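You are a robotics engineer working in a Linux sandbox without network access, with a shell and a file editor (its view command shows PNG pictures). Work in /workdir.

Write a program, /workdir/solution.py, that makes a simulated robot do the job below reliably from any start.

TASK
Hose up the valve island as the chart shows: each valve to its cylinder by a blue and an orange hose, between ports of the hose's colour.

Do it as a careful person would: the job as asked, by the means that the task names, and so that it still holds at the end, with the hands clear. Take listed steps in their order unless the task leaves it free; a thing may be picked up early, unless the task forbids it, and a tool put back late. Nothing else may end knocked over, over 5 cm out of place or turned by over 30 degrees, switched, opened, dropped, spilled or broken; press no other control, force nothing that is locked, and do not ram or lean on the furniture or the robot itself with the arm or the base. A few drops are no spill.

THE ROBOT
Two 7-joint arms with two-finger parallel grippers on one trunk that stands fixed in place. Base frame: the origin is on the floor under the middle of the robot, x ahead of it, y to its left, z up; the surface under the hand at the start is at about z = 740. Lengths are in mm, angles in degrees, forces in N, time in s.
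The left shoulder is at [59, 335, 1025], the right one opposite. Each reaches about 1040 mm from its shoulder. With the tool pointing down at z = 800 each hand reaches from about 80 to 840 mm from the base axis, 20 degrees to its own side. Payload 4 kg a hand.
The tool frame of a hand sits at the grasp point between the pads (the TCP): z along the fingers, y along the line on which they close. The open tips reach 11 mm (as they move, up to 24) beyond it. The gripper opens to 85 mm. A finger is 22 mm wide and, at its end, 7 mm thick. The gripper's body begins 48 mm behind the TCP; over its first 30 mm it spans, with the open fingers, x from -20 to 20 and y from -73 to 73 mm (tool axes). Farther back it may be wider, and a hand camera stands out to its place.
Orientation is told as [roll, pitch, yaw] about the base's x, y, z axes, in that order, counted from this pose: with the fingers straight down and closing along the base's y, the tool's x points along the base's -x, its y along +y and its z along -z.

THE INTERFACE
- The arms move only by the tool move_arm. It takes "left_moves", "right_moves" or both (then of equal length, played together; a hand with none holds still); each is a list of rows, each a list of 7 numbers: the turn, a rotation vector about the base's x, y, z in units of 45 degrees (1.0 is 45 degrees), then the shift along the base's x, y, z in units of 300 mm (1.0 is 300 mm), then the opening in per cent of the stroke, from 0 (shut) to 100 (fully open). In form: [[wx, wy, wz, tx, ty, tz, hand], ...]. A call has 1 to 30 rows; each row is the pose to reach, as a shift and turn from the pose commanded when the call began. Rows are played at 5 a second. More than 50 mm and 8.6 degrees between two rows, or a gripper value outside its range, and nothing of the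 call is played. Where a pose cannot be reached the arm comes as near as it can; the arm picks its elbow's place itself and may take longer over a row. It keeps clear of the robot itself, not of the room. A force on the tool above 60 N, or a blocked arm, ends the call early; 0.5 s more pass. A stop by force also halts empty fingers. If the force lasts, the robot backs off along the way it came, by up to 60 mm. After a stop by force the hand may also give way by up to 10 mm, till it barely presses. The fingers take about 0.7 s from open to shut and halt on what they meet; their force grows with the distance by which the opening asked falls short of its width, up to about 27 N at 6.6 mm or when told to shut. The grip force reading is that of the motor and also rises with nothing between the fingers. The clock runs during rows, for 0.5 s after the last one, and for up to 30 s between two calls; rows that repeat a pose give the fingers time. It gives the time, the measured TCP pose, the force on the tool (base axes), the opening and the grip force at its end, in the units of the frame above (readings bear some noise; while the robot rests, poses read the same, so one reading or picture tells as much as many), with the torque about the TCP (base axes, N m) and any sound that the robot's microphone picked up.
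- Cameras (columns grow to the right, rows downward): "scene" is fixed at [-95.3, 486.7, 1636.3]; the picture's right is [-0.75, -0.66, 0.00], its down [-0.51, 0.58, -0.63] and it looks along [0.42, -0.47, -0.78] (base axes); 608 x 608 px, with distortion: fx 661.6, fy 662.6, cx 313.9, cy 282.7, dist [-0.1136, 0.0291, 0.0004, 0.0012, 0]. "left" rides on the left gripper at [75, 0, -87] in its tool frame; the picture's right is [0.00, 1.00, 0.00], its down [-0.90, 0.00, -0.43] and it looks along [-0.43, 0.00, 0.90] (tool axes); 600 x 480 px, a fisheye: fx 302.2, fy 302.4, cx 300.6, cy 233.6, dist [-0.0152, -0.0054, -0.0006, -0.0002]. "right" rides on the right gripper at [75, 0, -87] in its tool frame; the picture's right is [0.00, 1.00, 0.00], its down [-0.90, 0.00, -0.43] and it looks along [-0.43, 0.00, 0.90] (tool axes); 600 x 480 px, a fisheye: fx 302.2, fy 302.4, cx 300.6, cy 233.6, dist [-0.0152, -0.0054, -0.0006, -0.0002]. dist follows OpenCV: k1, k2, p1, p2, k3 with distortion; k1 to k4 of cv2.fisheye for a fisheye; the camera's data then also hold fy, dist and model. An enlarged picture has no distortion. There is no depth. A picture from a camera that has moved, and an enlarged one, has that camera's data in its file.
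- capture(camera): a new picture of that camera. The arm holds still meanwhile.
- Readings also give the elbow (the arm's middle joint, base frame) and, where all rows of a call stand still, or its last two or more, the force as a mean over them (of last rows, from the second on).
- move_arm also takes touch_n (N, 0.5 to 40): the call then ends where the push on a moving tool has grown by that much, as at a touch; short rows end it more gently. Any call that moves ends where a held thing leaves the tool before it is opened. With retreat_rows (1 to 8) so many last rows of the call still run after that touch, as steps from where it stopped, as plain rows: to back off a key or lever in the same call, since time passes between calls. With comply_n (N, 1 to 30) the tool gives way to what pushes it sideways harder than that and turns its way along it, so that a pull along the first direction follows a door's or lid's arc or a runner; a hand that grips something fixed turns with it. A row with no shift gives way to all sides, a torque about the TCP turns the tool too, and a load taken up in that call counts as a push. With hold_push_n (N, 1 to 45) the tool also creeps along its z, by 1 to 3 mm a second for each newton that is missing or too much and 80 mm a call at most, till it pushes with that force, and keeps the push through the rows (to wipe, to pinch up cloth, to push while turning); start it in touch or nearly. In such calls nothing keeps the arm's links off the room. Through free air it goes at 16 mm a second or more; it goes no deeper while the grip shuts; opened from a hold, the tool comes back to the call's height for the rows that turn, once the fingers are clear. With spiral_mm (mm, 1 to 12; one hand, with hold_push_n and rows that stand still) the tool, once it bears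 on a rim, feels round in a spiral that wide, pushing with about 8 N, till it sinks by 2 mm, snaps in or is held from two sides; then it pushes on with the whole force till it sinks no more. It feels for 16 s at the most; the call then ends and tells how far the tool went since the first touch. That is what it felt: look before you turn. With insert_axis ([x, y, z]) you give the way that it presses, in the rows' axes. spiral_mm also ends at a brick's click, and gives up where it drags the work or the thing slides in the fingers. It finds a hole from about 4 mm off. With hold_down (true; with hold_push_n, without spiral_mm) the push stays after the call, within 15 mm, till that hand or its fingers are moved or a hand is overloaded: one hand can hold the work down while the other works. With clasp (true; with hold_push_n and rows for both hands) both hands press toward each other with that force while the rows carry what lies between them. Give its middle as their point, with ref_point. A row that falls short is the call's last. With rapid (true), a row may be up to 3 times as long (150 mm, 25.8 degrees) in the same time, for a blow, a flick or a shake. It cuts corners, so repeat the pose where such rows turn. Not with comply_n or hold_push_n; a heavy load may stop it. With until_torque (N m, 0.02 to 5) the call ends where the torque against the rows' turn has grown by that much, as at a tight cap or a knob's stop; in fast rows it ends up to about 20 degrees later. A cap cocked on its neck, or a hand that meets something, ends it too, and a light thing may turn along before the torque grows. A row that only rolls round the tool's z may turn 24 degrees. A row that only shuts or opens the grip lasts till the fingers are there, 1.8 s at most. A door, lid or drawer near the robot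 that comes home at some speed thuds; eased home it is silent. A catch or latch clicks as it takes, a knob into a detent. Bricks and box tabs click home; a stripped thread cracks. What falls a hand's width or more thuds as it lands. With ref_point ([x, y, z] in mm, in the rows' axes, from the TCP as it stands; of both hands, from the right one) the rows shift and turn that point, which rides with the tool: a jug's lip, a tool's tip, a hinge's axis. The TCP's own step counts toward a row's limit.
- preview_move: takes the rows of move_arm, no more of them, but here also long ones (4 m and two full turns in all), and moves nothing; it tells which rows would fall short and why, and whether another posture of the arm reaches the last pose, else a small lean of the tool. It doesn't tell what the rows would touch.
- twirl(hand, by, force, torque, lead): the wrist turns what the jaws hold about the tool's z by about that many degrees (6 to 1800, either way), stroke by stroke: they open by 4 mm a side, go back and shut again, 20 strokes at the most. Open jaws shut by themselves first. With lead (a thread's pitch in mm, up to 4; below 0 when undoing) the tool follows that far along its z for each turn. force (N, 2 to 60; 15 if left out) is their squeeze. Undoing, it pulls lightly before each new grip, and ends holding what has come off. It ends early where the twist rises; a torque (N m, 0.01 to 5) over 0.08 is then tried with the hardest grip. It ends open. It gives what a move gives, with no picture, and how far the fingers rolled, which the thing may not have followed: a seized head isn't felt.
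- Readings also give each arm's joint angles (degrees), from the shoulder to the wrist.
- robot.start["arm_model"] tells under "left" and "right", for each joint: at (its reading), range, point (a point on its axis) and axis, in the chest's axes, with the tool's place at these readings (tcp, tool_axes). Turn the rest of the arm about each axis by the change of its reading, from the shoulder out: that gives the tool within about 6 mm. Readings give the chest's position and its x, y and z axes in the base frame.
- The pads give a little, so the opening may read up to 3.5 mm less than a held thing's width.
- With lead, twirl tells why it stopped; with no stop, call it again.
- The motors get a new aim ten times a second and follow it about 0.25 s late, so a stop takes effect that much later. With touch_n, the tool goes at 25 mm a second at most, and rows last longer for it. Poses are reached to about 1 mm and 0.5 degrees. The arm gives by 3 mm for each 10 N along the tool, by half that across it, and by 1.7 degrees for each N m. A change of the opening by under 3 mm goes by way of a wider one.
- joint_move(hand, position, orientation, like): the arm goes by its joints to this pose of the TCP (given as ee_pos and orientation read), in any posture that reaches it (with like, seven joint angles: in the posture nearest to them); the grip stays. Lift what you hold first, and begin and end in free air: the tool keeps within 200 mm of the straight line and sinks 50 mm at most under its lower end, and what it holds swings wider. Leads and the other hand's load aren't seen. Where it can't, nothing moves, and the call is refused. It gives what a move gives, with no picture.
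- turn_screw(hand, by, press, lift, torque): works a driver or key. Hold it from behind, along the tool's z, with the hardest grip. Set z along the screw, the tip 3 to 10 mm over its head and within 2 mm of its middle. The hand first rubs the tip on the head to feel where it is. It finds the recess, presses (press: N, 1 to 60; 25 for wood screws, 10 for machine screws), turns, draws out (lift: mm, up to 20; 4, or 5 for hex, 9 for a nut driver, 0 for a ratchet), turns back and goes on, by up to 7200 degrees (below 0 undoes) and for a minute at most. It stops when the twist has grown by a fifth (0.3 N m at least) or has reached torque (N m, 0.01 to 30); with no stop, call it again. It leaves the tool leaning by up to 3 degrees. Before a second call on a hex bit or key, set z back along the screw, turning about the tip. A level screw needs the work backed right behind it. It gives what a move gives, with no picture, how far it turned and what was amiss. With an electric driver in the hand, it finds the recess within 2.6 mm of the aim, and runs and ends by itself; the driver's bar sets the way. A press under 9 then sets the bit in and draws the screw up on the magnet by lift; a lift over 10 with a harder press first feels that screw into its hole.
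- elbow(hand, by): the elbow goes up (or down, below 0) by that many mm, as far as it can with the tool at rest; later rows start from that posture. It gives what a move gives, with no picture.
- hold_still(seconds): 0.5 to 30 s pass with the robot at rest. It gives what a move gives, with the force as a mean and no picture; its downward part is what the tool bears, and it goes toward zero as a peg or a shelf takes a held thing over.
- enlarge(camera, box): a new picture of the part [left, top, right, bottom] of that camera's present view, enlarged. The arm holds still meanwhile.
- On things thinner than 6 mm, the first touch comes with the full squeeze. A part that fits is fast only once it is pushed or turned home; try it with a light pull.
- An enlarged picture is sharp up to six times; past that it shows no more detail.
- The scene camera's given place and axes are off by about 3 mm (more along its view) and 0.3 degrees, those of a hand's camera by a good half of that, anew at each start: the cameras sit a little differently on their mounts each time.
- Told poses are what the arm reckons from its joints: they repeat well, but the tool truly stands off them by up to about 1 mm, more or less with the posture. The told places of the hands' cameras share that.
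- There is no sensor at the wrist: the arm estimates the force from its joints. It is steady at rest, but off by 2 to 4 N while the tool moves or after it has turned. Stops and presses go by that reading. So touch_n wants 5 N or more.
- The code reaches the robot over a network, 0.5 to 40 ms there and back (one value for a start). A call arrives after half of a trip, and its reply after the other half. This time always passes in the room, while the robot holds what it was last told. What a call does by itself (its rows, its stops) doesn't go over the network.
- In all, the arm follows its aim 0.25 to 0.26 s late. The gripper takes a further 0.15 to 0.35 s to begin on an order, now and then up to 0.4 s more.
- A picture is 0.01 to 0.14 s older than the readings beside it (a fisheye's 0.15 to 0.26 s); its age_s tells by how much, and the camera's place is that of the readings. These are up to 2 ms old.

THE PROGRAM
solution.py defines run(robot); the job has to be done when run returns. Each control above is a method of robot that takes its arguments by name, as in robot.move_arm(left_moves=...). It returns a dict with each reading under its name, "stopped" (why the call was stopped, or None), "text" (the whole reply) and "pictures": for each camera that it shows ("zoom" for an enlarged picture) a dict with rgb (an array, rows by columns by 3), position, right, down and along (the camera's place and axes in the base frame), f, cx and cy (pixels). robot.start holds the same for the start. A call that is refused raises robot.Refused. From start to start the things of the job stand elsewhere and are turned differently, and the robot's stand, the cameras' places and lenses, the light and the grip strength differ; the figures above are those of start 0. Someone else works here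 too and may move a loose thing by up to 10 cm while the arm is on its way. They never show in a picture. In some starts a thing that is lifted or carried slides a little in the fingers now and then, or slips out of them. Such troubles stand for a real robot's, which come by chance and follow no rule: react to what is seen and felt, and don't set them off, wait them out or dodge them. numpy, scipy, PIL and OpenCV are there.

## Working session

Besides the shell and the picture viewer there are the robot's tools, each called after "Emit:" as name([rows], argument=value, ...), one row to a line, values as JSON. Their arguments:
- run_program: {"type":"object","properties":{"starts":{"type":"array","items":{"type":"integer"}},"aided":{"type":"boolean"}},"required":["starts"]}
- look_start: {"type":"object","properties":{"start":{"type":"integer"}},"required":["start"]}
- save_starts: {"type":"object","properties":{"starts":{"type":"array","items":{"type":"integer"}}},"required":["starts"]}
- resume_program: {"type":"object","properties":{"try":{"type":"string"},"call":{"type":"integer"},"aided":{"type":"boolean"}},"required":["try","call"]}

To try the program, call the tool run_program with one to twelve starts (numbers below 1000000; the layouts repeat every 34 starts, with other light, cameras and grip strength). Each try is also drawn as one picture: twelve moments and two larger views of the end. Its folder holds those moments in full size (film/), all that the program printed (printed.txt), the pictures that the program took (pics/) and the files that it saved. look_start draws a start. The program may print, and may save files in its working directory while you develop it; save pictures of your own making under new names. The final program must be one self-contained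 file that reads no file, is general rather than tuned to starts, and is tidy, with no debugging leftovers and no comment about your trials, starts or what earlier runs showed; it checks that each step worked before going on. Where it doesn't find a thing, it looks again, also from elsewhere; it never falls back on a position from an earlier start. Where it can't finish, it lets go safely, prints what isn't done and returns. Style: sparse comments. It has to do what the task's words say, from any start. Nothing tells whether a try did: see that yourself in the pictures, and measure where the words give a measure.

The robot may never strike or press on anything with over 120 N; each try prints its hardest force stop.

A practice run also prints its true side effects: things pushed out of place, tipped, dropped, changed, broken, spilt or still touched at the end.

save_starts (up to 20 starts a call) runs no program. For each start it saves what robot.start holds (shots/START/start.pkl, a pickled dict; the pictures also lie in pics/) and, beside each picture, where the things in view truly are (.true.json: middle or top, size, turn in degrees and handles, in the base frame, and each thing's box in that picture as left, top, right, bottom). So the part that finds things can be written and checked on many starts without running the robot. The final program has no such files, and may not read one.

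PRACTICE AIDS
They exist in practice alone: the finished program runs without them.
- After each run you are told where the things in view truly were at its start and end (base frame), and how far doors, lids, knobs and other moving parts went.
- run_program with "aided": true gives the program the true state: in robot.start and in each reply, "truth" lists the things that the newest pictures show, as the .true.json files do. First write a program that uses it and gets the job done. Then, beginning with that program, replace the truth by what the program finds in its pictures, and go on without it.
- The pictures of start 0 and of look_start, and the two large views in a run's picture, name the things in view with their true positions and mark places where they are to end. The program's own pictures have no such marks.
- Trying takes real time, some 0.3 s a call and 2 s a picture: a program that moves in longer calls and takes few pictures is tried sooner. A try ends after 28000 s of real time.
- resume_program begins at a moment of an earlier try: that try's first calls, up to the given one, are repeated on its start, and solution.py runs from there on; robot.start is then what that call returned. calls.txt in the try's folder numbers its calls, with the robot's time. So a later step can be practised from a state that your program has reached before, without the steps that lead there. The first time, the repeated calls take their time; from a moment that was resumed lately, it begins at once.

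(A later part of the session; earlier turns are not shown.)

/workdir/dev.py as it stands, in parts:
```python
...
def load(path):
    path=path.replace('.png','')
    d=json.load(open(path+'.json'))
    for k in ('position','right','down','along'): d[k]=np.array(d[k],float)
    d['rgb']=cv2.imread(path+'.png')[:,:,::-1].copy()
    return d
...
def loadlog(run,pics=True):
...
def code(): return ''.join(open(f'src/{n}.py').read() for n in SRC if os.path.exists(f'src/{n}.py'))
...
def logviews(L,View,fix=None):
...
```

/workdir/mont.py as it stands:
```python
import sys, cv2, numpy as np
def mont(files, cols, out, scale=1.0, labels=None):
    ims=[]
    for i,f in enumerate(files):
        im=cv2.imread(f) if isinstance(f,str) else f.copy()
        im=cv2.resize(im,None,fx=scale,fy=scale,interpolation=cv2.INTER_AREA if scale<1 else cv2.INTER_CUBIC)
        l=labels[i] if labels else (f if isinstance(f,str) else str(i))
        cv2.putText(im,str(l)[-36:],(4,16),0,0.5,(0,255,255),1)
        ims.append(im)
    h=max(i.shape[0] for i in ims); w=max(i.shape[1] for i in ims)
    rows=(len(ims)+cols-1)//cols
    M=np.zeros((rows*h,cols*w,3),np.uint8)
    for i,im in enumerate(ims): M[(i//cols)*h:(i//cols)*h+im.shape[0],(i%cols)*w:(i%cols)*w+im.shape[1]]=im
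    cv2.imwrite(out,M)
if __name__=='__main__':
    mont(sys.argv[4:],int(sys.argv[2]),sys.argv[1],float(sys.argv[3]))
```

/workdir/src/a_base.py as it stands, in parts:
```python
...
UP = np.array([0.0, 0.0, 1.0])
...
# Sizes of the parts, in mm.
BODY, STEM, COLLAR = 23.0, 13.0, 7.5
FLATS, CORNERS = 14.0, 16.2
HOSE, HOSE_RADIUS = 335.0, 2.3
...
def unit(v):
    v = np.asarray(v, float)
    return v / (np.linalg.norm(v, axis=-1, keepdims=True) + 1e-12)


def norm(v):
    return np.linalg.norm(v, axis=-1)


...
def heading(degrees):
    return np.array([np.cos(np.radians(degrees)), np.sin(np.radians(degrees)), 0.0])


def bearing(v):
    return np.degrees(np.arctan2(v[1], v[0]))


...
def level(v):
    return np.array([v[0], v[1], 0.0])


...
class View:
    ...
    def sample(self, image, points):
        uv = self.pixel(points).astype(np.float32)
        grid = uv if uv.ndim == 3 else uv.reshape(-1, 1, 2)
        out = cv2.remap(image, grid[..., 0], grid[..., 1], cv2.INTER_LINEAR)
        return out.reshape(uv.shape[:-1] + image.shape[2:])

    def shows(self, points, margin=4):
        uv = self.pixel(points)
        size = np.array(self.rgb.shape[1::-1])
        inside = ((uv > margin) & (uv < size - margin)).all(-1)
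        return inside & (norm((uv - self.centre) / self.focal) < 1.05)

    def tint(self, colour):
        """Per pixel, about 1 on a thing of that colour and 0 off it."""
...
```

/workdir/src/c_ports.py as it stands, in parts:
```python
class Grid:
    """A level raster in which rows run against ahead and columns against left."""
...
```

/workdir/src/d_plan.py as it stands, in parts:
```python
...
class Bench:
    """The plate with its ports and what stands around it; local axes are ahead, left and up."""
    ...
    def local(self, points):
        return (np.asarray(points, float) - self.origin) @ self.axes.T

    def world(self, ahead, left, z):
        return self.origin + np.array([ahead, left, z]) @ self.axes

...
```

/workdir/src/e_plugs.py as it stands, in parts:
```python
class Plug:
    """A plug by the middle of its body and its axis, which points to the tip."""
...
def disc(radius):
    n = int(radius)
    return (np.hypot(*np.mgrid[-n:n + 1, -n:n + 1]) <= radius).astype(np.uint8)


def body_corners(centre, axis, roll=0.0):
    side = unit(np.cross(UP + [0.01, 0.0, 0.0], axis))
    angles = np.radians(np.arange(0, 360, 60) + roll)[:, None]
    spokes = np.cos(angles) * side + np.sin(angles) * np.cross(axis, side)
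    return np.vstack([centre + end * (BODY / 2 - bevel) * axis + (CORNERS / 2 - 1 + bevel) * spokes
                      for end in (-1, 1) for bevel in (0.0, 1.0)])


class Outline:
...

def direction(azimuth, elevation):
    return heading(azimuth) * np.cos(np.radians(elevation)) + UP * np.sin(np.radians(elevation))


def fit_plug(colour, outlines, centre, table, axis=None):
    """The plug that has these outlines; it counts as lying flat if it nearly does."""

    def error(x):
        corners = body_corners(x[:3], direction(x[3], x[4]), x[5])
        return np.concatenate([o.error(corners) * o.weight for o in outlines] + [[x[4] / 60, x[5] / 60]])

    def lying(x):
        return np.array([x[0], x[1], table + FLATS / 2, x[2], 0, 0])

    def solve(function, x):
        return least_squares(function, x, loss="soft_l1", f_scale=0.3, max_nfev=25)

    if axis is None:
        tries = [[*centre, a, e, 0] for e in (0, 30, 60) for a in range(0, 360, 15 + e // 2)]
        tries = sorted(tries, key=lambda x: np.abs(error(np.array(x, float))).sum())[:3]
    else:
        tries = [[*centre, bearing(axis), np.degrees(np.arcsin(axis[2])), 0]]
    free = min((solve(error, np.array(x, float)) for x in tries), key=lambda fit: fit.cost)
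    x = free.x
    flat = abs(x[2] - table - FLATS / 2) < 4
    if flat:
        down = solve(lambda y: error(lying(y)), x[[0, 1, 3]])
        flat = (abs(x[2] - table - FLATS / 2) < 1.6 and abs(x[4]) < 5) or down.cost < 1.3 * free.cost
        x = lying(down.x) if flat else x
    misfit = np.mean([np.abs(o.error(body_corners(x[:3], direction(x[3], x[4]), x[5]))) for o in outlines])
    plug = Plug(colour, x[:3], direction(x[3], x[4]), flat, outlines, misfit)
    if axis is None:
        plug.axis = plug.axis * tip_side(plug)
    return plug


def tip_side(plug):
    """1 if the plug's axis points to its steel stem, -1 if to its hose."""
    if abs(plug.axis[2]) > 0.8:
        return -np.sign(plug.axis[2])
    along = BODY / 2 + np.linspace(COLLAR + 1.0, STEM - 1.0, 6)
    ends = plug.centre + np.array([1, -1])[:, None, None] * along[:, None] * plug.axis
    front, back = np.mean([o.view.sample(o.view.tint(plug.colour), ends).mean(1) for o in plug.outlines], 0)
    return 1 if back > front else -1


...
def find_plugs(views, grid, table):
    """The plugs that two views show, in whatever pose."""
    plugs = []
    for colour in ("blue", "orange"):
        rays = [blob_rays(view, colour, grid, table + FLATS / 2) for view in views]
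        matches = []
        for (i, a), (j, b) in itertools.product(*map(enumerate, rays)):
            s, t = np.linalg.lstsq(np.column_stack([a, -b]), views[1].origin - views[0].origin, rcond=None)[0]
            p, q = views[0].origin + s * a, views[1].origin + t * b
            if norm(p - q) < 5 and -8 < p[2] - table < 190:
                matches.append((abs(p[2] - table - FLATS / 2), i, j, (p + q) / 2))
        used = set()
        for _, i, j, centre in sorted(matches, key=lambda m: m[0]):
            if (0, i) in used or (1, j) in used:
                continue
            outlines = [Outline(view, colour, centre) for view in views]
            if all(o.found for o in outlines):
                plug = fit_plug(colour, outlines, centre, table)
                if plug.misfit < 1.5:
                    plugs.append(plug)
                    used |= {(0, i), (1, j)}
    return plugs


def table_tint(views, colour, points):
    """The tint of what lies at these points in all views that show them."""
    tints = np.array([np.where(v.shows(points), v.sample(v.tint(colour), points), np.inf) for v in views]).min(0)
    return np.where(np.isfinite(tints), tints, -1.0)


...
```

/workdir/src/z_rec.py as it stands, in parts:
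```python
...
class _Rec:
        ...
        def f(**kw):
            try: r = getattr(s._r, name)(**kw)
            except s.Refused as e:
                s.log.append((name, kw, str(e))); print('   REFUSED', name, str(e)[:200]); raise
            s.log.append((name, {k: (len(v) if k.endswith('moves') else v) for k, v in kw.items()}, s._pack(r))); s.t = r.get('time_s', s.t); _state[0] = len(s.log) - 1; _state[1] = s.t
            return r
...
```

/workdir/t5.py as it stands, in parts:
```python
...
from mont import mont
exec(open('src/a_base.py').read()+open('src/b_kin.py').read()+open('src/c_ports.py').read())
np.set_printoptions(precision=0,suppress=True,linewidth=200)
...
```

View /workdir/tmp/a.png

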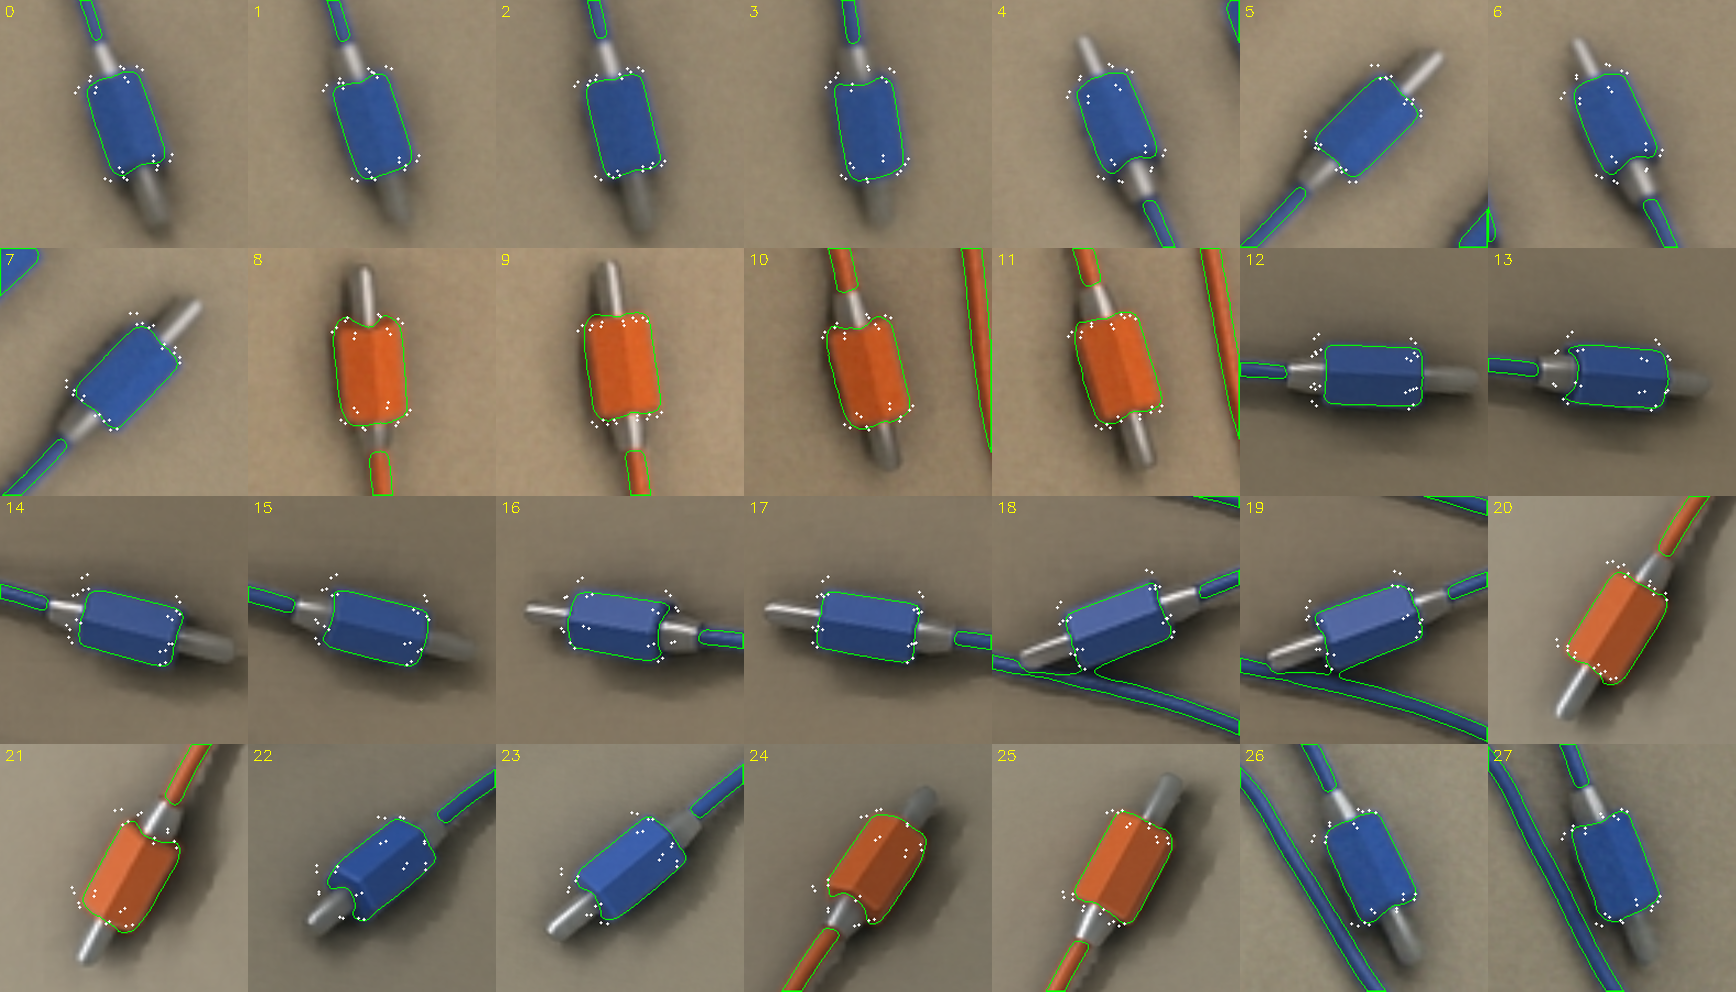

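```bash
cd /workdir && python3 - <<'E'
s=open('src/e_plugs.py').read()
a=s.index('def body_corners'); b=s.index('def tip_side')
new='''def direction(azimuth, elevation):
    return heading(azimuth) * np.cos(np.radians(elevation)) + UP * np.sin(np.radians(elevation))


def body_corners(x):
    """The corners of a plug's body, from its middle, azimuth, elevation and roll."""
    axis, side = direction(x[3], x[4]), heading(x[3] + 90)
    angles = np.radians(np.arange(0, 360, 60) + x[5])[:, None]
    spokes = np.cos(angles) * side + np.sin(angles) * direction(x[3], x[4] + 90)
    return np.vstack([x[:3] + end * BODY / 2 * axis + CORNERS / 2 * spokes for end in (-1, 1)])


class Outline:
    """The body of a plug near centre as one view shows it, in mm across the line of sight."""

    WAYS = np.array([heading(a)[:2] for a in range(0, 360, 15)])
    SIZE, HALF = 0.25, 112

    def __init__(self, view, colour, centre):
        self.view, self.centre, self.sight = view, centre, unit(centre - view.origin)
        right = unit(np.cross(view.axes[1], self.sight))
        self.plane = np.array([right, np.cross(self.sight, right)])
        self.weight = min(300 / norm(centre - view.origin), 1.5)
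        steps = np.arange(-self.HALF, self.HALF + 1) * self.SIZE
        points = centre + np.stack(np.meshgrid(steps, steps), -1) @ self.plane
        other = "blue" if colour == "orange" else "orange"
        mask, across = ((view.sample(view.tint(c), points) > 0.5).astype(np.uint8) for c in (colour, other))
        across = cv2.dilate(across, disc(1.2 / self.SIZE))
        mask |= cv2.morphologyEx(mask, cv2.MORPH_CLOSE, disc(4.5 / self.SIZE)) & across
        core = cv2.morphologyEx(mask, cv2.MORPH_OPEN, disc(4.5 / self.SIZE))
        labels = cv2.connectedComponents(core)[1]
        near = labels[self.HALF - 24:self.HALF + 25, self.HALF - 24:self.HALF + 25]
        self.found = bool(near.any() and view.shows(centre, 15))
        if self.found:
            body = (labels == np.bincount(near[near > 0]).argmax()).astype(np.uint8)
            body = cv2.dilate(body, disc(1.3 / self.SIZE)) & mask
            spots = (np.argwhere(body)[:, ::-1] - self.HALF) * self.SIZE
            self.extent = (spots @ self.WAYS.T).max(0) + 0.5
            self.middle = centre + spots.mean(0) @ self.plane
            mix = {"blue": (-0.6, -0.4, 1.0), "orange": (1.0, -1.1, 0.0)}[colour]
            chroma = cv2.GaussianBlur(view.sample(view.rgb.astype(np.float32), points) @ np.float32(mix), (0, 0), 1.0)
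            self.chroma = chroma / max(np.median(chroma[body > 0]), 5.0)

    def project(self, corners):
        rays = corners - self.view.origin
        return (rays * (norm(self.centre - self.view.origin) / (rays @ self.sight))[:, None]) @ self.plane.T

    def rough_error(self, corners):
        return (self.project(corners) @ self.WAYS.T).max(0) - self.extent

    def edges(self, corners, reach):
        """Looks across the model's outline for the body's edge; gives each sample's error as a function."""
        spots = self.project(corners)
        hull = cv2.convexHull(spots.astype(np.float32), returnPoints=False).ravel()
        mixes, normals = [], []
        for i, j in zip(hull, np.roll(hull, -1)):
            n = int(norm(spots[j] - spots[i]) / 1.3)
            for t in np.arange(1, n) / max(n, 1):
                mixes.append((1 - t) * np.eye(len(spots))[i] + t * np.eye(len(spots))[j])
                normals.append(unit(spots[j] - spots[i])[::-1] * [1, -1])
        mixes, normals = np.array(mixes), np.array(normals)
        offsets = np.arange(-reach - 1.5, reach + 1.6, self.SIZE)
        at = ((mixes @ spots)[:, None] + normals[:, None] * offsets[:, None]) / self.SIZE + self.HALF
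        fall = -np.gradient(cv2.remap(self.chroma, at.astype(np.float32), None, cv2.INTER_LINEAR), axis=1)
        peak = offsets[(fall * (np.abs(offsets) <= reach) * (1 - 0.3 * np.abs(offsets) / reach)).argmax(1)]
        fall = np.maximum(fall, 0) * (np.abs(offsets - peak[:, None]) < 1.3)
        strength = fall.sum(1)
        edge = ((mixes @ spots) * normals).sum(1) + fall @ offsets / (strength + 1e-6)
        trust = np.clip(strength / 0.35 - 0.4, 0, 1)
        return lambda moved: ((mixes @ self.project(moved)) * normals).sum(1) - edge, trust


def refine(outlines, x, table=None):
    """Fits the body to the edges, lying on the table if that is given; gives it and the share of edge missed."""
    x, free = np.array(x, float), [0, 1, 2, 3, 4, 5]
    if table is not None:
        x[[2, 4, 5]], free = (table + FLATS / 2, 0, 0), [0, 1, 3]
    for reach in (3.0, 3.0, 2.0, 1.5, 1.5, 1.5):
        functions, trust = zip(*(o.edges(body_corners(x), reach) for o in outlines))
        weight = np.concatenate([t * o.weight for t, o in zip(trust, outlines)])
        errors = [np.concatenate([f(body_corners(x + d)) for f in functions]) for d in 0.01 * np.eye(7, 6, -1)]
        slope = (np.array(errors[1:]) - errors[0]).T[:, free] / 0.01
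        weight = weight / (1 + (errors[0] / (0.25 * reach)) ** 2)
        damping = np.diag([0.05, 0.05, 0.05, 0.002, 0.002, 0.002])[np.ix_(free, free)]
        x[free] -= np.linalg.solve(slope.T @ (slope * weight[:, None]) + damping, slope.T @ (weight * errors[0]))
    return x, 1 - np.mean(np.concatenate(trust) / (1 + (errors[0] / 0.5) ** 2))


def fit_plug(colour, outlines, centre, table):
    """The plug that has these outlines; it counts as lying flat if that explains them about as well."""
    tries = [np.array([*centre, a, e, 0.0]) for e in (0, 25, 50, 75) for a in range(0, 360, 15 + e // 2)]
    tries.sort(key=lambda x: sum(np.abs(o.rough_error(body_corners(x))).sum() for o in outlines))
    lying = next(x for x in tries if x[4] == 0)
    x, misfit = min((refine(outlines, x) for x in [lying] + [x for x in tries if x[4]][:2]), key=lambda fit: fit[1])
    flat = abs(x[2] - table - FLATS / 2) < 2.2
    if flat:
        down, down_misfit = refine(outlines, x if abs(x[4]) < 12 else lying, table)
        flat = abs(x[4]) < 6 or down_misfit < misfit + 0.03
        x, misfit = (down, down_misfit) if flat else (x, misfit)
    plug = Plug(colour, x[:3], direction(x[3], x[4]), flat, outlines, misfit)
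    plug.x = x
    plug.axis = plug.axis * tip_side(plug)
    return plug


'''
s=s[:a]+new+s[b:]
s=s.replace("plug.misfit < 1.5","plug.misfit < 0.6")
open('src/e_plugs.py','w').write(s)
E
cat > t9.py <<'E'
from dev import *; import time
exec(code()); np.set_printoptions(precision=2,suppress=True,linewidth=200)
BODY=22
data=[]
for s in (11,20,12):
    P,fix=pickle.load(open(f'tmp/cal{s}.pkl','rb')); b=Bench(P)
    L=loadlog(f'007_start{s}'); V=[v for i,h,v in logviews(L,View,fix) if not v.fisheye]
    for k,u in enumerate((420,140,-420,-140)):
        g=Grid(b.world(-110,u,0),b.ahead,(-190,190),(-190,190),1.0)
        data+=find_plugs(V[2*k:2*k+2],g,b.table)
print(len(data))
for BODY in (21,21.5,22,22.5,23):
  o=[]
  for CORNERS in (15,15.4,15.8,16.2):
    r=[refine(p.outlines,[*p.x[:4],0,0]) for p in data]
    o.append((np.mean([m for x,m in r]),np.median([abs(x[4]) for x,m in r])))
  print(BODY,np.array(o).T)
E
python3 t9.py
```

```text
40
21 [[0.12 0.12 0.12 0.12]
 [4.27 4.18 3.94 3.48]]
21.5 [[0.13 0.13 0.13 0.14]
 [1.96 2.13 2.08 1.94]]
22 [[0.14 0.14 0.15 0.15]
 [2.89 3.14 3.08 3.61]]
22.5 [[0.16 0.17 0.18 0.18]
 [4.45 3.58 3.77 4.29]]
23 [[0.19 0.2  0.21 0.21]
 [4.1  3.47 3.77 4.76]]
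```

```bash
cd /workdir && cat >> t9.py <<'E'
BODY=21.5;CORNERS=15.8
ims=[]
for p in data:
    x,m=refine(p.outlines,[*p.x[:4],0,0]); 
    for o in p.outlines:
        im=cv2.cvtColor(np.clip(o.chroma*160+60,0,255).astype(np.uint8),cv2.COLOR_GRAY2BGR)
        steps=np.arange(-112,113)*.25
        pts=o.centre+np.stack(np.meshgrid(steps,steps),-1)@o.plane
        im=np.ascontiguousarray(o.view.sample(o.view.rgb,pts)[...,::-1])
        im=cv2.resize(im[42:183,42:183],None,fx=2,fy=2,interpolation=cv2.INTER_CUBIC)
        sp=o.project(body_corners(x)); h=cv2.convexHull(((sp*4+70+.25)*2*16).astype(np.int32)); cv2.polylines(im,[h],True,(0,255,0),1,cv2.LINE_AA,4)
        ims.append(im)
    print(p.colour[0],x,round(m,2))
from mont import mont; mont(ims[:24],6,'tmp/a.png',1)
E
python3 t9.py | tail -40
```

```text
b [494.77 286.13 746.66  75.43   2.62 -15.9 ] 0.09
b [483.57 205.48 750.49  93.89   0.63 -18.51] 0.13
b [ 521.97 -152.01  749.64   79.82   -1.65  -26.74] 0.21
b [ 480.94 -151.72  746.01   82.76   -0.9   -16.86] 0.26
b [474.49 -77.34 747.38  93.61   0.43 -14.79] 0.15
o [ 418.95 -215.75  743.41  100.38   -1.95   11.51] 0.31
o [ 573.49 -163.58  744.64   91.57    1.39   24.35] 0.19
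o [ 480.5  -575.49  749.63   98.99    3.54  -16.12] 0.2
o [ 583.19 -528.8   748.35   90.96    0.05   23.52] 0.16
o [ 597.88 -685.67  749.5   108.08   -5.89   21.5 ] 0.23
o [ 482.1  -340.36  750.06  108.67   -0.5   -18.79] 0.16
o [ 583.16 -529.37  744.25   90.61  -14.76   24.38] 0.16
o [ 420.25 -216.    748.23  277.98   -7.31    6.46] 0.18
b [324.54 481.79 742.66  93.71   0.02 -23.24] 0.09
b [399.33 381.47 744.97  77.    -0.52  28.15] 0.08
b [444.07 346.24 745.    77.12  -0.06   7.44] 0.15
b [362.09 -10.41 745.42 257.52  -0.4  -27.02] 0.09
b [381.13 120.32 748.25 110.79   0.08  27.12] 0.1
b [316.79  25.93 746.44 257.39   5.41  26.51] 0.08
o [259.21 -63.9  744.53  89.17  -7.46  -7.88] 0.11
o [ 358.37 -495.47  746.66   85.65   -2.24   26.58] 0.1
o [ 298.07 -512.32  747.14   85.69   -4.4   -20.77] 0.15
o [ 247.67 -426.62  746.19   87.7     1.17   -0.45] 0.05
b [362.46  -8.47 745.66  77.17   5.11 -24.94] 0.12
o [260.33 -61.48 745.95  88.14   2.59  -5.13] 0.1
o [ 384.6  -131.17  748.1    86.07    4.42   28.33] 0.08
o [ 327.86 -148.31  748.25   85.26    1.08  -27.8 ] 0.09
b [372.12 317.55 745.17  87.17   3.34 -20.59] 0.14
b [528.95 364.04 744.52  84.9    3.44  16.  ] 0.06
b [381.35 406.51 743.24  89.9   -1.94 -22.81] 0.11
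b [367.26  44.08 747.4   81.53   2.25 -14.57] 0.12
b [492.95   1.62 746.88  84.73  -0.18  26.93] 0.11
b [376.56 -45.33 746.09  90.39   2.01 -20.38] 0.12
o [ 356.09 -109.67  746.14  288.29    1.24   -9.64] 0.14
o [ 469.61 -454.29  747.29  108.28    5.25   21.4 ] 0.1
o [ 352.88 -574.29  747.78   94.63   -3.21   -3.55] 0.11
o [ 401.24 -553.64  747.78   87.13   -2.18  -25.74] 0.1
o [ 328.82 -210.46  748.43   93.39    1.07    3.41] 0.11
o [ 421.94 -189.6   748.37   86.04    2.15  -27.14] 0.08
o [ 356.11 -107.13  746.21  107.39    8.76  -16.82] 0.15
```

View /workdir/tmp/a.png

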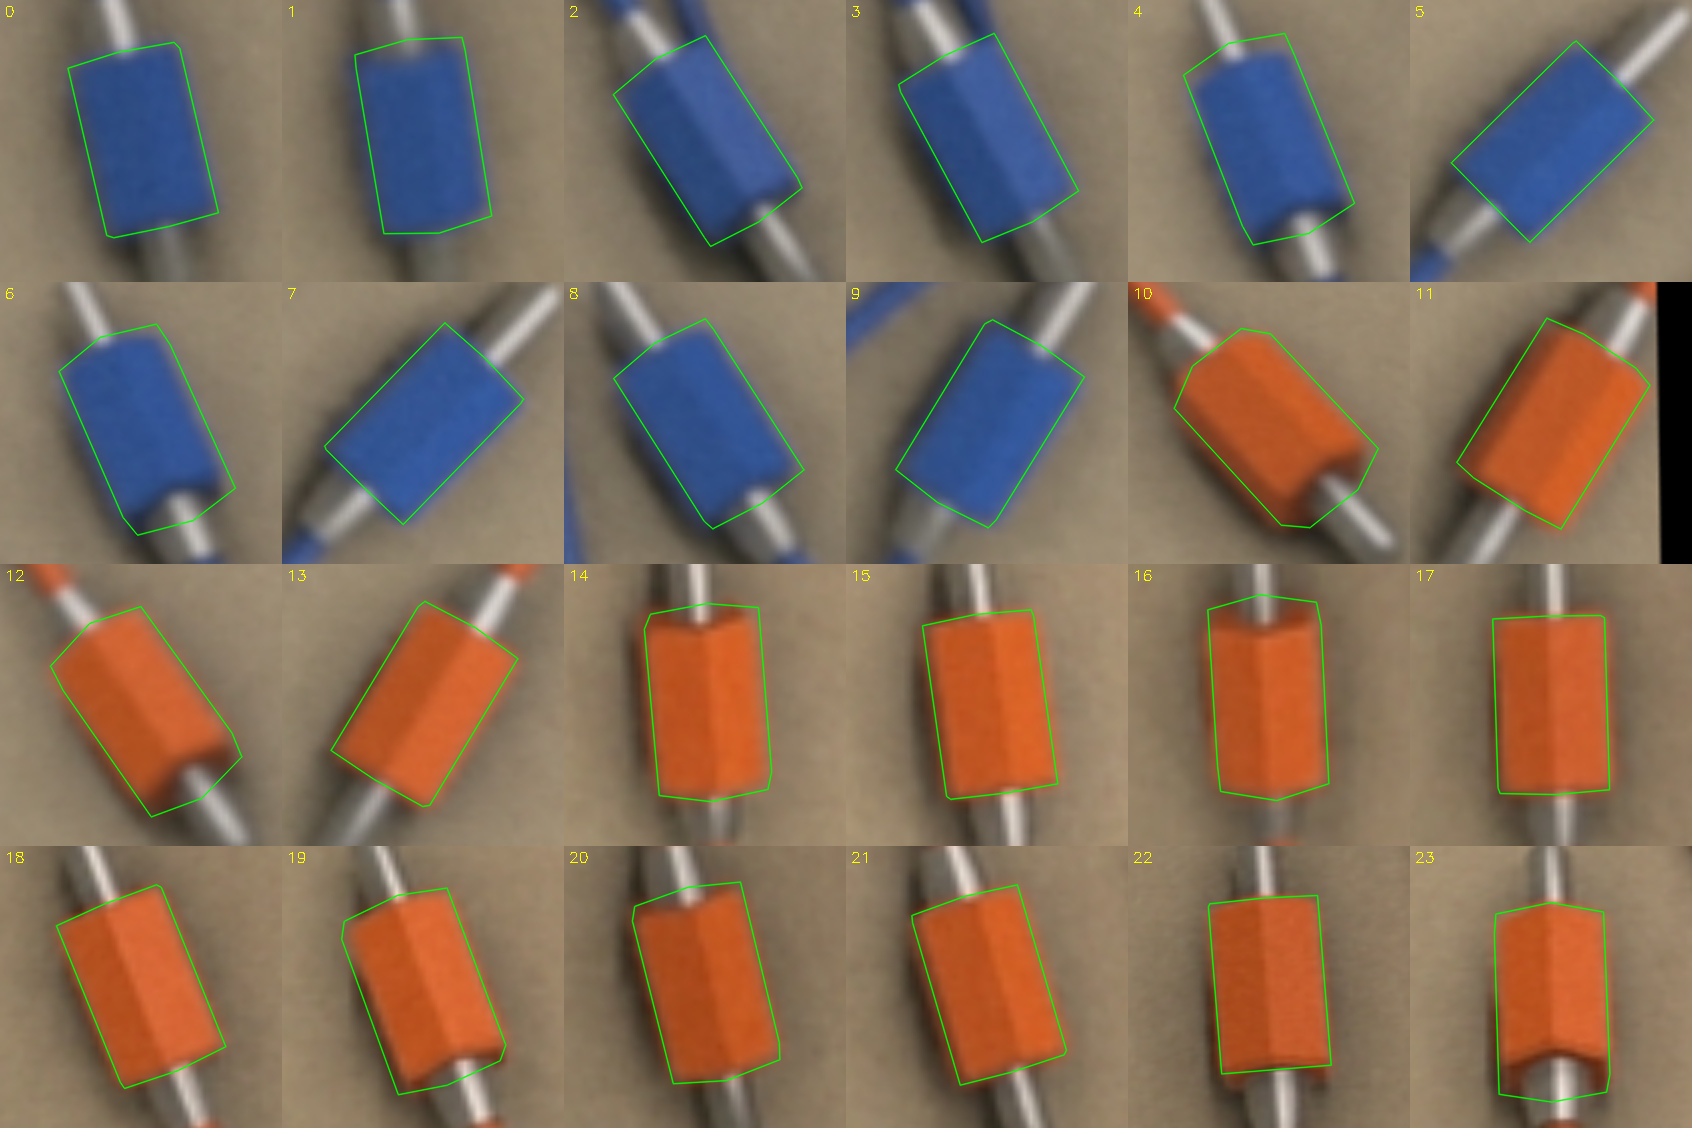

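```bash
cd /workdir && python3 - <<'E'
s=open('src/e_plugs.py').read()
s=s.replace('''            chroma = cv2.GaussianBlur(view.sample(view.rgb.astype(np.float32), points) @ np.float32(mix), (0, 0), 1.0)
            self.chroma = chroma / max(np.median(chroma[body > 0]), 5.0)
''','''            rgb = cv2.GaussianBlur(view.sample(view.rgb.astype(np.float32), points), (0, 0), 1.0)
            chroma = rgb @ np.float32(mix) / (rgb.max(2) + 10) ** POWER
            self.chroma = chroma / max(np.median(chroma[body > 0]), 0.05)
''')
open('src/e_plugs.py','w').write(s)
E
cat > t9.py <<'E'
from dev import *; import time
exec(code()); np.set_printoptions(precision=2,suppress=True,linewidth=200)
BODY=22;POWER=0.5;CORNERS=15.6
data=[]
for s in (11,20,12):
    P,fix=pickle.load(open(f'tmp/cal{s}.pkl','rb')); b=Bench(P)
    L=loadlog(f'007_start{s}'); V=[v for i,h,v in logviews(L,View,fix) if not v.fisheye]
    T={tuple(t['centre']):t for c in ('scene','left','right') for t in json.load(open(f'shots/{s}/pics/000_{c}.true.json'))['things'] if 'plug' in t['name']}
    C=np.array(list(T))
    for k,u in enumerate((420,140,-420,-140)):
        g=Grid(b.world(-110,u,0),b.ahead,(-190,190),(-190,190),1.0)
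        for p in find_plugs(V[2*k:2*k+2],g,b.table):
            j=np.argmin(norm(C-p.centre))
            if norm(C[j]-p.centre)<10 and C[j][2]<748: p.c=C[j]; p.yaw=T[tuple(C[j])]['yaw']; data.append(p)
print(len(data))
for POWER in (0,0.5,1,1.3):
 for p in data: p.outlines=[Outline(o.view,p.colour,p.centre) for o in p.outlines]
 for BODY in (21,21.5,22,22.5):
  o=[]
  for CORNERS in (15,15.6,16.2):
    r=[refine(p.outlines,[*p.x[:4],0,0]) for p in data]
    f=[refine(p.outlines,[*p.x[:4],0,0],740) for p in data]
    o.append((np.mean([m for x,m in r]),np.mean([m for x,m in f]),np.std([x[4] for x,m in r]),np.mean([x[2] for x,m in r])-747,np.std([x[2] for x,m in r]),np.std([(x[3]-p.yaw)%180-90 for p,(x,m) in zip(data,f)])))
  print(POWER,BODY,*np.array(o))
E
python3 t9.py
```

```text
32
0 21 [0.11 0.26 4.58 1.15 2.4  0.52] [0.12 0.35 4.3  0.85 2.42 0.62] [0.13 0.42 4.04 0.39 2.36 0.85]
0 21.5 [0.13 0.26 2.9  0.54 2.59 0.44] [0.13 0.35 3.46 0.15 2.37 0.47] [ 0.14  0.43  3.47 -0.35  2.3   0.66]
0 22 [ 0.13  0.27  3.94 -0.15  2.71  0.44] [ 0.14  0.38  4.12 -0.45  2.73  0.46] [ 0.15  0.46  4.16 -1.04  2.54  0.8 ]
0 22.5 [ 0.16  0.31  5.03 -0.89  3.37  0.49] [ 0.17  0.42  6.15 -1.35  3.21  0.55] [ 0.18  0.5   5.73 -2.09  2.95  0.98]
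0.5 21 [0.16 0.25 4.88 1.42 2.17 0.86] [0.14 0.29 4.71 1.15 2.32 0.71] [0.14 0.37 4.9  0.85 2.35 0.82]
0.5 21.5 [0.16 0.24 3.41 0.83 2.32 0.74] [0.14 0.29 3.49 0.63 2.47 0.62] [0.14 0.36 3.67 0.34 2.45 0.67]
0.5 22 [0.17 0.24 2.95 0.25 2.53 0.66] [0.15 0.29 3.11 0.05 2.65 0.56] [ 0.16  0.38  3.54 -0.32  2.42  0.62]
0.5 22.5 [ 0.18  0.26  4.66 -0.27  2.82  0.68] [ 0.17  0.32  4.75 -0.59  2.9   0.57] [ 0.17  0.42  4.95 -0.94  2.81  0.66]
1 21 [0.26 0.34 5.04 1.69 2.22 1.1 ] [0.21 0.32 5.1  1.37 2.18 1.07] [0.19 0.36 5.56 1.06 2.28 0.98]
1 21.5 [0.26 0.33 4.04 1.09 2.33 1.09] [0.2  0.31 4.11 0.81 2.25 1.02] [0.19 0.35 3.93 0.59 2.41 0.88]
1 22 [0.26 0.32 3.07 0.53 2.47 1.01] [0.21 0.31 3.03 0.25 2.42 0.95] [0.19 0.35 3.31 0.09 2.47 0.79]
1 22.5 [ 0.26  0.32  3.6  -0.02  2.76  0.96] [ 0.21  0.32  3.17 -0.25  2.72  0.89] [ 0.2   0.37  3.4  -0.51  2.61  0.72]
1.3 21 [0.33 0.39 4.99 1.89 2.29 1.11] [0.25 0.35 5.14 1.53 2.26 1.13] [0.22 0.37 5.41 1.22 2.27 1.1 ]
1.3 21.5 [0.32 0.38 4.36 1.3  2.32 1.11] [0.24 0.34 4.35 0.98 2.3  1.03] [0.21 0.36 4.46 0.74 2.31 0.99]
1.3 22 [0.32 0.36 3.52 0.71 2.43 1.05] [0.24 0.33 3.14 0.41 2.41 1.  ] [0.21 0.35 3.32 0.23 2.41 0.96]
1.3 22.5 [0.32 0.37 3.34 0.18 2.66 1.08] [ 0.24  0.33  2.86 -0.11  2.62  1.01] [ 0.22  0.37  3.12 -0.3   2.58  0.9 ]
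```

```bash
cd /workdir && python3 - <<'E'
s=open('src/a_base.py').read()
s=s.replace("BODY, STEM, COLLAR = 23.0, 13.0, 7.5\nFLATS, CORNERS = 14.0, 16.2","BODY, STEM, COLLAR = 22.0, 13.5, 8.0\nFLATS, CORNERS = 14.0, 15.4")
open('src/a_base.py','w').write(s)
s=open('src/e_plugs.py').read()
s=s.replace("rgb @ np.float32(mix) / (rgb.max(2) + 10) ** POWER","rgb @ np.float32(mix) / np.sqrt(rgb.max(2) + 10)")
s=s.replace('''    flat = abs(x[2] - table - FLATS / 2) < 2.2
    if flat:
        down, down_misfit = refine(outlines, x if abs(x[4]) < 12 else lying, table)
        flat = abs(x[4]) < 6 or down_misfit < misfit + 0.03
        x, misfit = (down, down_misfit) if flat else (x, misfit)
    plug = Plug(colour, x[:3], direction(x[3], x[4]), flat, outlines, misfit)
    plug.x = x
''','''    doubt = max(1.6, (norm(centre - outlines[0].view.origin) / 170) ** 2)
    flat = x[2] - table - FLATS / 2 < doubt and abs(x[4]) < 5 + 2 * doubt
    raw = x
    if flat:
        x = refine(outlines, x, table)[0]
    plug = Plug(colour, x[:3], direction(x[3], x[4]), flat, outlines, misfit)
    plug.raw = raw
''')
s=s.replace('"""The plug that has these outlines; it counts as lying flat if that explains them about as well."""','"""The plug that has these outlines; it counts as lying flat if it nearly does."""')
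s=s.replace('''    x, misfit = min((refine(outlines, x) for x in [lying] + [x for x in tries if x[4]][:2]), key=lambda fit: fit[1])
''','''    fits = [refine(outlines, x) for x in [lying] + [x for x in tries if x[4]][:2]]
    x, misfit = min(fits, key=lambda fit: fit[1] + abs(fit[0][4]) / 1000)
''')
a=s.index('def table_tint')
s=s[:a]+'''def shared_tint(views, colour, points):
    """The tint at these points in the views that show them, the weakest counting most; -1 if none does."""
    tints = np.array([np.where(v.shows(points), v.sample(v.tint(colour), points), np.nan) for v in views])
    seen = np.isfinite(tints)
    tints = np.minimum(np.where(seen, tints, 0) / 0.65, 1)
    mean = tints.sum(0) / np.maximum(seen.sum(0), 1)
    return np.where(seen.any(0), 0.5 * mean + 0.5 * np.where(seen, tints, 1).min(0), -1.0)


def trace_hose(views, plug, table):
    """Follows a plug's hose through space; gives its points and the share of them that is coloured."""
    step, width = 5.0, 300
    bends = np.array([[0.0, 0.0]] + [r * heading(a + 100 * r)[:2] for r in (0.06, 0.17) for a in range(0, 360, 45)])
    at = plug.tail + np.array(list(itertools.product((-1.0, 0.0, 1.0), (-1.0, 0.0, 1.0), (-2.0, 0.0, 2.0))))
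    way, cost, history = np.tile(-plug.axis, (len(at), 1)), np.zeros(len(at)), []
    for _ in range(int(HOSE / step)):
        side = unit(np.cross(way, UP + [0.01, 0.0, 0.0]))
        ways = unit(way[:, None] + bends @ np.stack([side, np.cross(side, way)], 1))
        places = at[:, None] + step * ways
        tint = shared_tint(views, plug.colour, places)
        costs = cost[:, None] + np.where(tint < 0, 0.45, 1 - tint) + 8 * (bends ** 2).sum(1)
        costs += np.maximum(table + 1 - places[..., 2], 0) / 5 + (places[..., 2] - table) / 3000
        order = np.argsort(costs.ravel())[:8 * width]
        cells = np.round(np.hstack([places.reshape(-1, 3)[order] / [2, 2, 4], ways.reshape(-1, 3)[order] / 0.15]))
        keep = order[np.sort(np.unique(cells @ np.pi ** np.arange(0, 12, 2), return_index=True)[1])[:width]]
        at, way, cost = places.reshape(-1, 3)[keep], ways.reshape(-1, 3)[keep], costs.ravel()[keep]
        history.append((at, keep // len(bends), tint.ravel()[keep]))
    line, tints, i = [], [], 0
    for at, parents, tint in history[::-1]:
        line.insert(0, at[i])
        tints.insert(0, tint[i])
        i = parents[i]
    return np.array(line), np.array(tints)


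class Sight:
    """What pairs of views show: the loose plugs, and the hoses on the table as a cloud of points."""

    def __init__(self, bench):
        self.bench, self.views, self.plugs, self.clutter = bench, [], [], np.zeros((0, 3))

    def add(self, views, spot, radius):
        bench = self.bench
        self.views += views
        grid = Grid(spot, bench.ahead, (-radius, radius), (-radius, radius), 1.0)
        ports = bench.pairs.reshape(-1, 3)
        for plug in find_plugs(views, grid, bench.table):
            off = plug.centre - ports
            in_port = (norm(off[:, :2]) < 12) & (off[:, 2] < 8 + 20 * (abs(plug.axis[2]) > 0.7))
            twin = next((p for p in self.plugs if norm(p.centre - plug.centre) < 11), None)
            plug.range = norm(level(plug.centre - spot))
            if not in_port.any() and (twin is None or plug.range < twin.range):
                self.plugs = [p for p in self.plugs if p is not twin] + [plug]
        points = grid.points(bench.table + HOSE_RADIUS + 0.5)
        both = views[0].shows(points) & views[1].shows(points)
        tint = np.maximum(shared_tint(views, "blue", points), shared_tint(views, "orange", points))
        self.clutter = np.vstack([self.clutter, points[both & (tint > 0.8)]])
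        return self

    def obstacles(self, plug, hose=None):
        """Balls (x, y, z, radius) for all but this plug and, if it is given, its hose."""
        off = self.clutter - plug.centre
        along = off @ plug.axis
        keep = (np.abs(along) > BODY / 2 + 3) | (norm(level(off - along[:, None] * plug.axis)) > CORNERS / 2 + 2)
        others = [p for p in self.plugs if norm(p.centre - plug.centre) > 11]
        if hose is not None and len(self.clutter):
            keep &= cKDTree(hose[:, :2]).query(self.clutter[:, :2])[0] > 5
            keep &= norm(level(self.clutter - hose[-1] - 19 * unit(hose[-1] - hose[-3]))) > 22
            others = [p for p in others if norm(p.tail - hose[-1]) > 18]
        balls = [[*(p.centre + t * p.axis), r] for p in others for t, r in ((-16, 4), (-6, 8), (6, 8), (16, 3.5), (22, 3.5))]
        return np.vstack([np.column_stack([self.clutter[keep], np.ones(keep.sum())]), np.reshape(balls, (-1, 4))])
'''
s=s.replace("gives its points and the share of them that is coloured","gives its points and their tints")
open('src/e_plugs.py','w').write(s)
E
cat > t7.py <<'E'
from dev import *; import time
exec(code()); np.set_printoptions(precision=1,suppress=True,linewidth=200)
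ims=[]
for s in (11,20,12):
    P,fix=pickle.load(open(f'tmp/cal{s}.pkl','rb')); b=Bench(P)
    L=loadlog(f'007_start{s}'); V=[v for i,h,v in logviews(L,View,fix) if not v.fisheye]
    T={tuple(t['centre']):t for c in ('scene','left','right') for t in json.load(open(f'shots/{s}/pics/000_{c}.true.json'))['things'] if 'plug' in t['name']}
    C=np.array(list(T)); S=Sight(b); t=time.time()
    for k,u in enumerate((420,140,-420,-140)): S.add(V[2*k:2*k+2],b.world(-110,u,0),190)
    print(s,len(S.plugs),time.time()-t)
    im=np.full((420,1400,3),255,np.uint8); px=lambda p:(np.stack([700-b.local(p)[...,1],120-b.local(p)[...,0]],-1)).astype(np.int32)
    for q in px(S.clutter): im[min(max(q[1],0),419),q[0]]=170
    for p in S.plugs:
        c=p.centre+2.8*p.axis; j=np.argmin(norm(C-c)); t=time.time()
        line,tint=trace_hose(S.views,p,b.table)
        print(p.colour[0],c,p.flat,round(p.misfit,2),'el',round(p.raw[4]),'err',c-C[j],round((bearing(p.axis)-T[tuple(C[j])]['yaw'])%180-90,1),'trace',round(tint.mean(),2),round(line[:,2].max()),round(min(norm(q.tail-line[-1]) for q in S.plugs)),round(time.time()-t,1))
        cv2.polylines(im,[px(line)],False,tuple(int(x) for x in np.random.randint(0,200,3)),1); cv2.arrowedLine(im,tuple(px(p.tail)),tuple(px(p.centre+24*p.axis)),(0,0,255),2)
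    ims.append(im)
from mont import mont; mont(ims,1,'tmp/a.png',1)
E
python3 t7.py
```

```text
11 12 3.7244486808776855
b [547.9 209.5 747.3] True 0.14 el 1 err [-0.1  0.5  0.3] -0.1 trace 0.98 752 6 0.7
b [495.8 288.8 747.3] True 0.1 el 2 err [-0.2  0.8  0.3] 0.2 trace 0.94 777 30 0.7
b [482.9 208.2 747.3] True 0.16 el 2 err [-0.1  1.2 -2.7] -1.2 trace 0.98 750 6 0.7
b [ 521.3 -154.7  747.3] True 0.22 el -2 err [-0.7  0.3  0.3] -0.7 trace 0.99 772 25 0.7
b [ 481.  -154.3  747.3] True 0.22 el -3 err [-1.   0.7  0.3] -0.6 trace 0.98 772 24 0.7
b [475.  -80.1 747.3] True 0.19 el 1 err [-0.   0.9  0.3] -0.6 trace 0.94 752 9 0.7
o [ 573.4 -160.4  747.3] True 0.18 el 10 err [51.4 -5.4  0.3] 10.5 trace 0.99 750 4 0.8
o [ 480.9 -578.1  747.3] True 0.23 el -3 err [-0.1 -1.1  0.3] 0.1 trace 0.98 752 4 0.8
o [ 583.3 -531.3  747.3] True 0.19 el 0 err [102.3  45.7   0.3] -9.0 trace 0.98 758 11 0.7
o [ 598.8 -688.3  747.3] True 0.22 el 2 err [-0.2 -1.3  0.3] -1.1 trace 0.99 752 9 0.8
o [ 480.8 -337.7  747.3] True 0.16 el 1 err [-0.2 -0.7  0.3] -0.5 trace 0.98 752 9 0.7
o [ 419.7 -213.   747.3] True 0.17 el 7 err [-0.3 -0.   0.3] 0.9 trace 0.98 746 8 0.7
20 12 3.9292685985565186
b [324.8 483.9 748.3] True 0.11 el 1 err [0.8 1.9 1.3] 1.0 trace 1.0 751 27 0.7
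b [399.7 384.3 748.3] True 0.11 el -1 err [1.7 1.3 1.3] 0.2 trace 0.98 750 7 0.7
b [444.  349.  748.3] True 0.12 el -1 err [1.  1.  1.3] -0.2 trace 0.97 753 6 0.7
b [361.3 -12.6 748.3] True 0.12 el -1 err [1.3 0.4 1.3] 0.0 trace 0.98 750 7 0.7
b [382.3 117.8 748.3] True 0.13 el 9 err [1.3 0.8 1.3] -0.3 trace 0.99 750 8 0.7
b [316.5  23.5 748.3] True 0.12 el 5 err [1.5 0.5 1.3] -0.2 trace 1.0 749 60 0.7
o [ 358.2 -498.3  748.3] True 0.13 el -5 err [62.2 15.7  1.3] 0.5 trace 0.99 780 32 0.7
o [ 298.3 -515.1  748.3] True 0.14 el -5 err [ 2.3 -1.1  1.3] 0.0 trace 0.97 773 25 0.7
o [ 248.2 -429.5  748.3] True 0.19 el 0 err [ 3.2 -0.5  1.3] -0.3 trace 0.98 759 12 0.7
o [261.2 -59.2 748.3] True 0.15 el 4 err [2.2 0.8 1.3] 1.2 trace 0.98 753 5 0.8
o [ 385.  -128.4  748.3] True 0.1 el 5 err [59.  17.6  1.3] 1.0 trace 0.99 774 26 0.8
o [ 328.2 -145.5  748.3] True 0.12 el 1 err [2.2 0.5 1.3] 0.3 trace 0.98 776 28 0.8
12 12 3.52750825881958
b [372.8 320.2 747.5] True 0.15 el 1 err [-1.2  0.2  0.5] -0.2 trace 0.98 752 9 0.6
b [528.6 367.  747.5] True 0.08 el 3 err [-0.4  1.   0.5] 0.5 trace 0.99 772 25 0.6
b [382.2 409.1 747.5] True 0.12 el -1 err [-0.8  1.1  0.5] 0.7 trace 1.0 756 20 0.6
b [367.3  41.2 747.5] True 0.14 el -3 err [-0.7  0.2  0.5] 0.0 trace 0.99 748 6 0.5
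b [492.7  -1.1 747.5] True 0.13 el 0 err [-0.3 -0.1  0.5] 0.8 trace 0.99 775 28 0.5
b [377.  -48.  747.5] True 0.15 el -5 err [-1.   0.   0.5] -0.4 trace 0.98 750 9 0.5
o [ 470.5 -457.   747.5] True 0.09 el 5 err [ 69.5 100.    0.5] 20.9 trace 0.99 752 9 0.6
o [ 353.2 -577.   747.5] True 0.17 el 7 err [ 1.2 -0.   0.5] -1.0 trace 0.98 773 27 0.6
o [ 401.2 -556.4  747.5] True 0.12 el -3 err [0.2 0.6 0.5] -0.4 trace 1.0 748 24 0.6
o [ 328.5 -207.6  747.5] True 0.22 el 0 err [0.5 1.4 0.5] 0.2 trace 0.98 754 4 0.6
o [ 422.1 -186.7  747.5] True 0.11 el 2 err [0.1 2.3 0.5] 0.3 trace 0.98 751 4 0.6
o [ 356.  -105.   747.5] True 0.16 el -8 err [-22.  -57.    0.5] 17.3 trace 1.0 750 52 0.6
```

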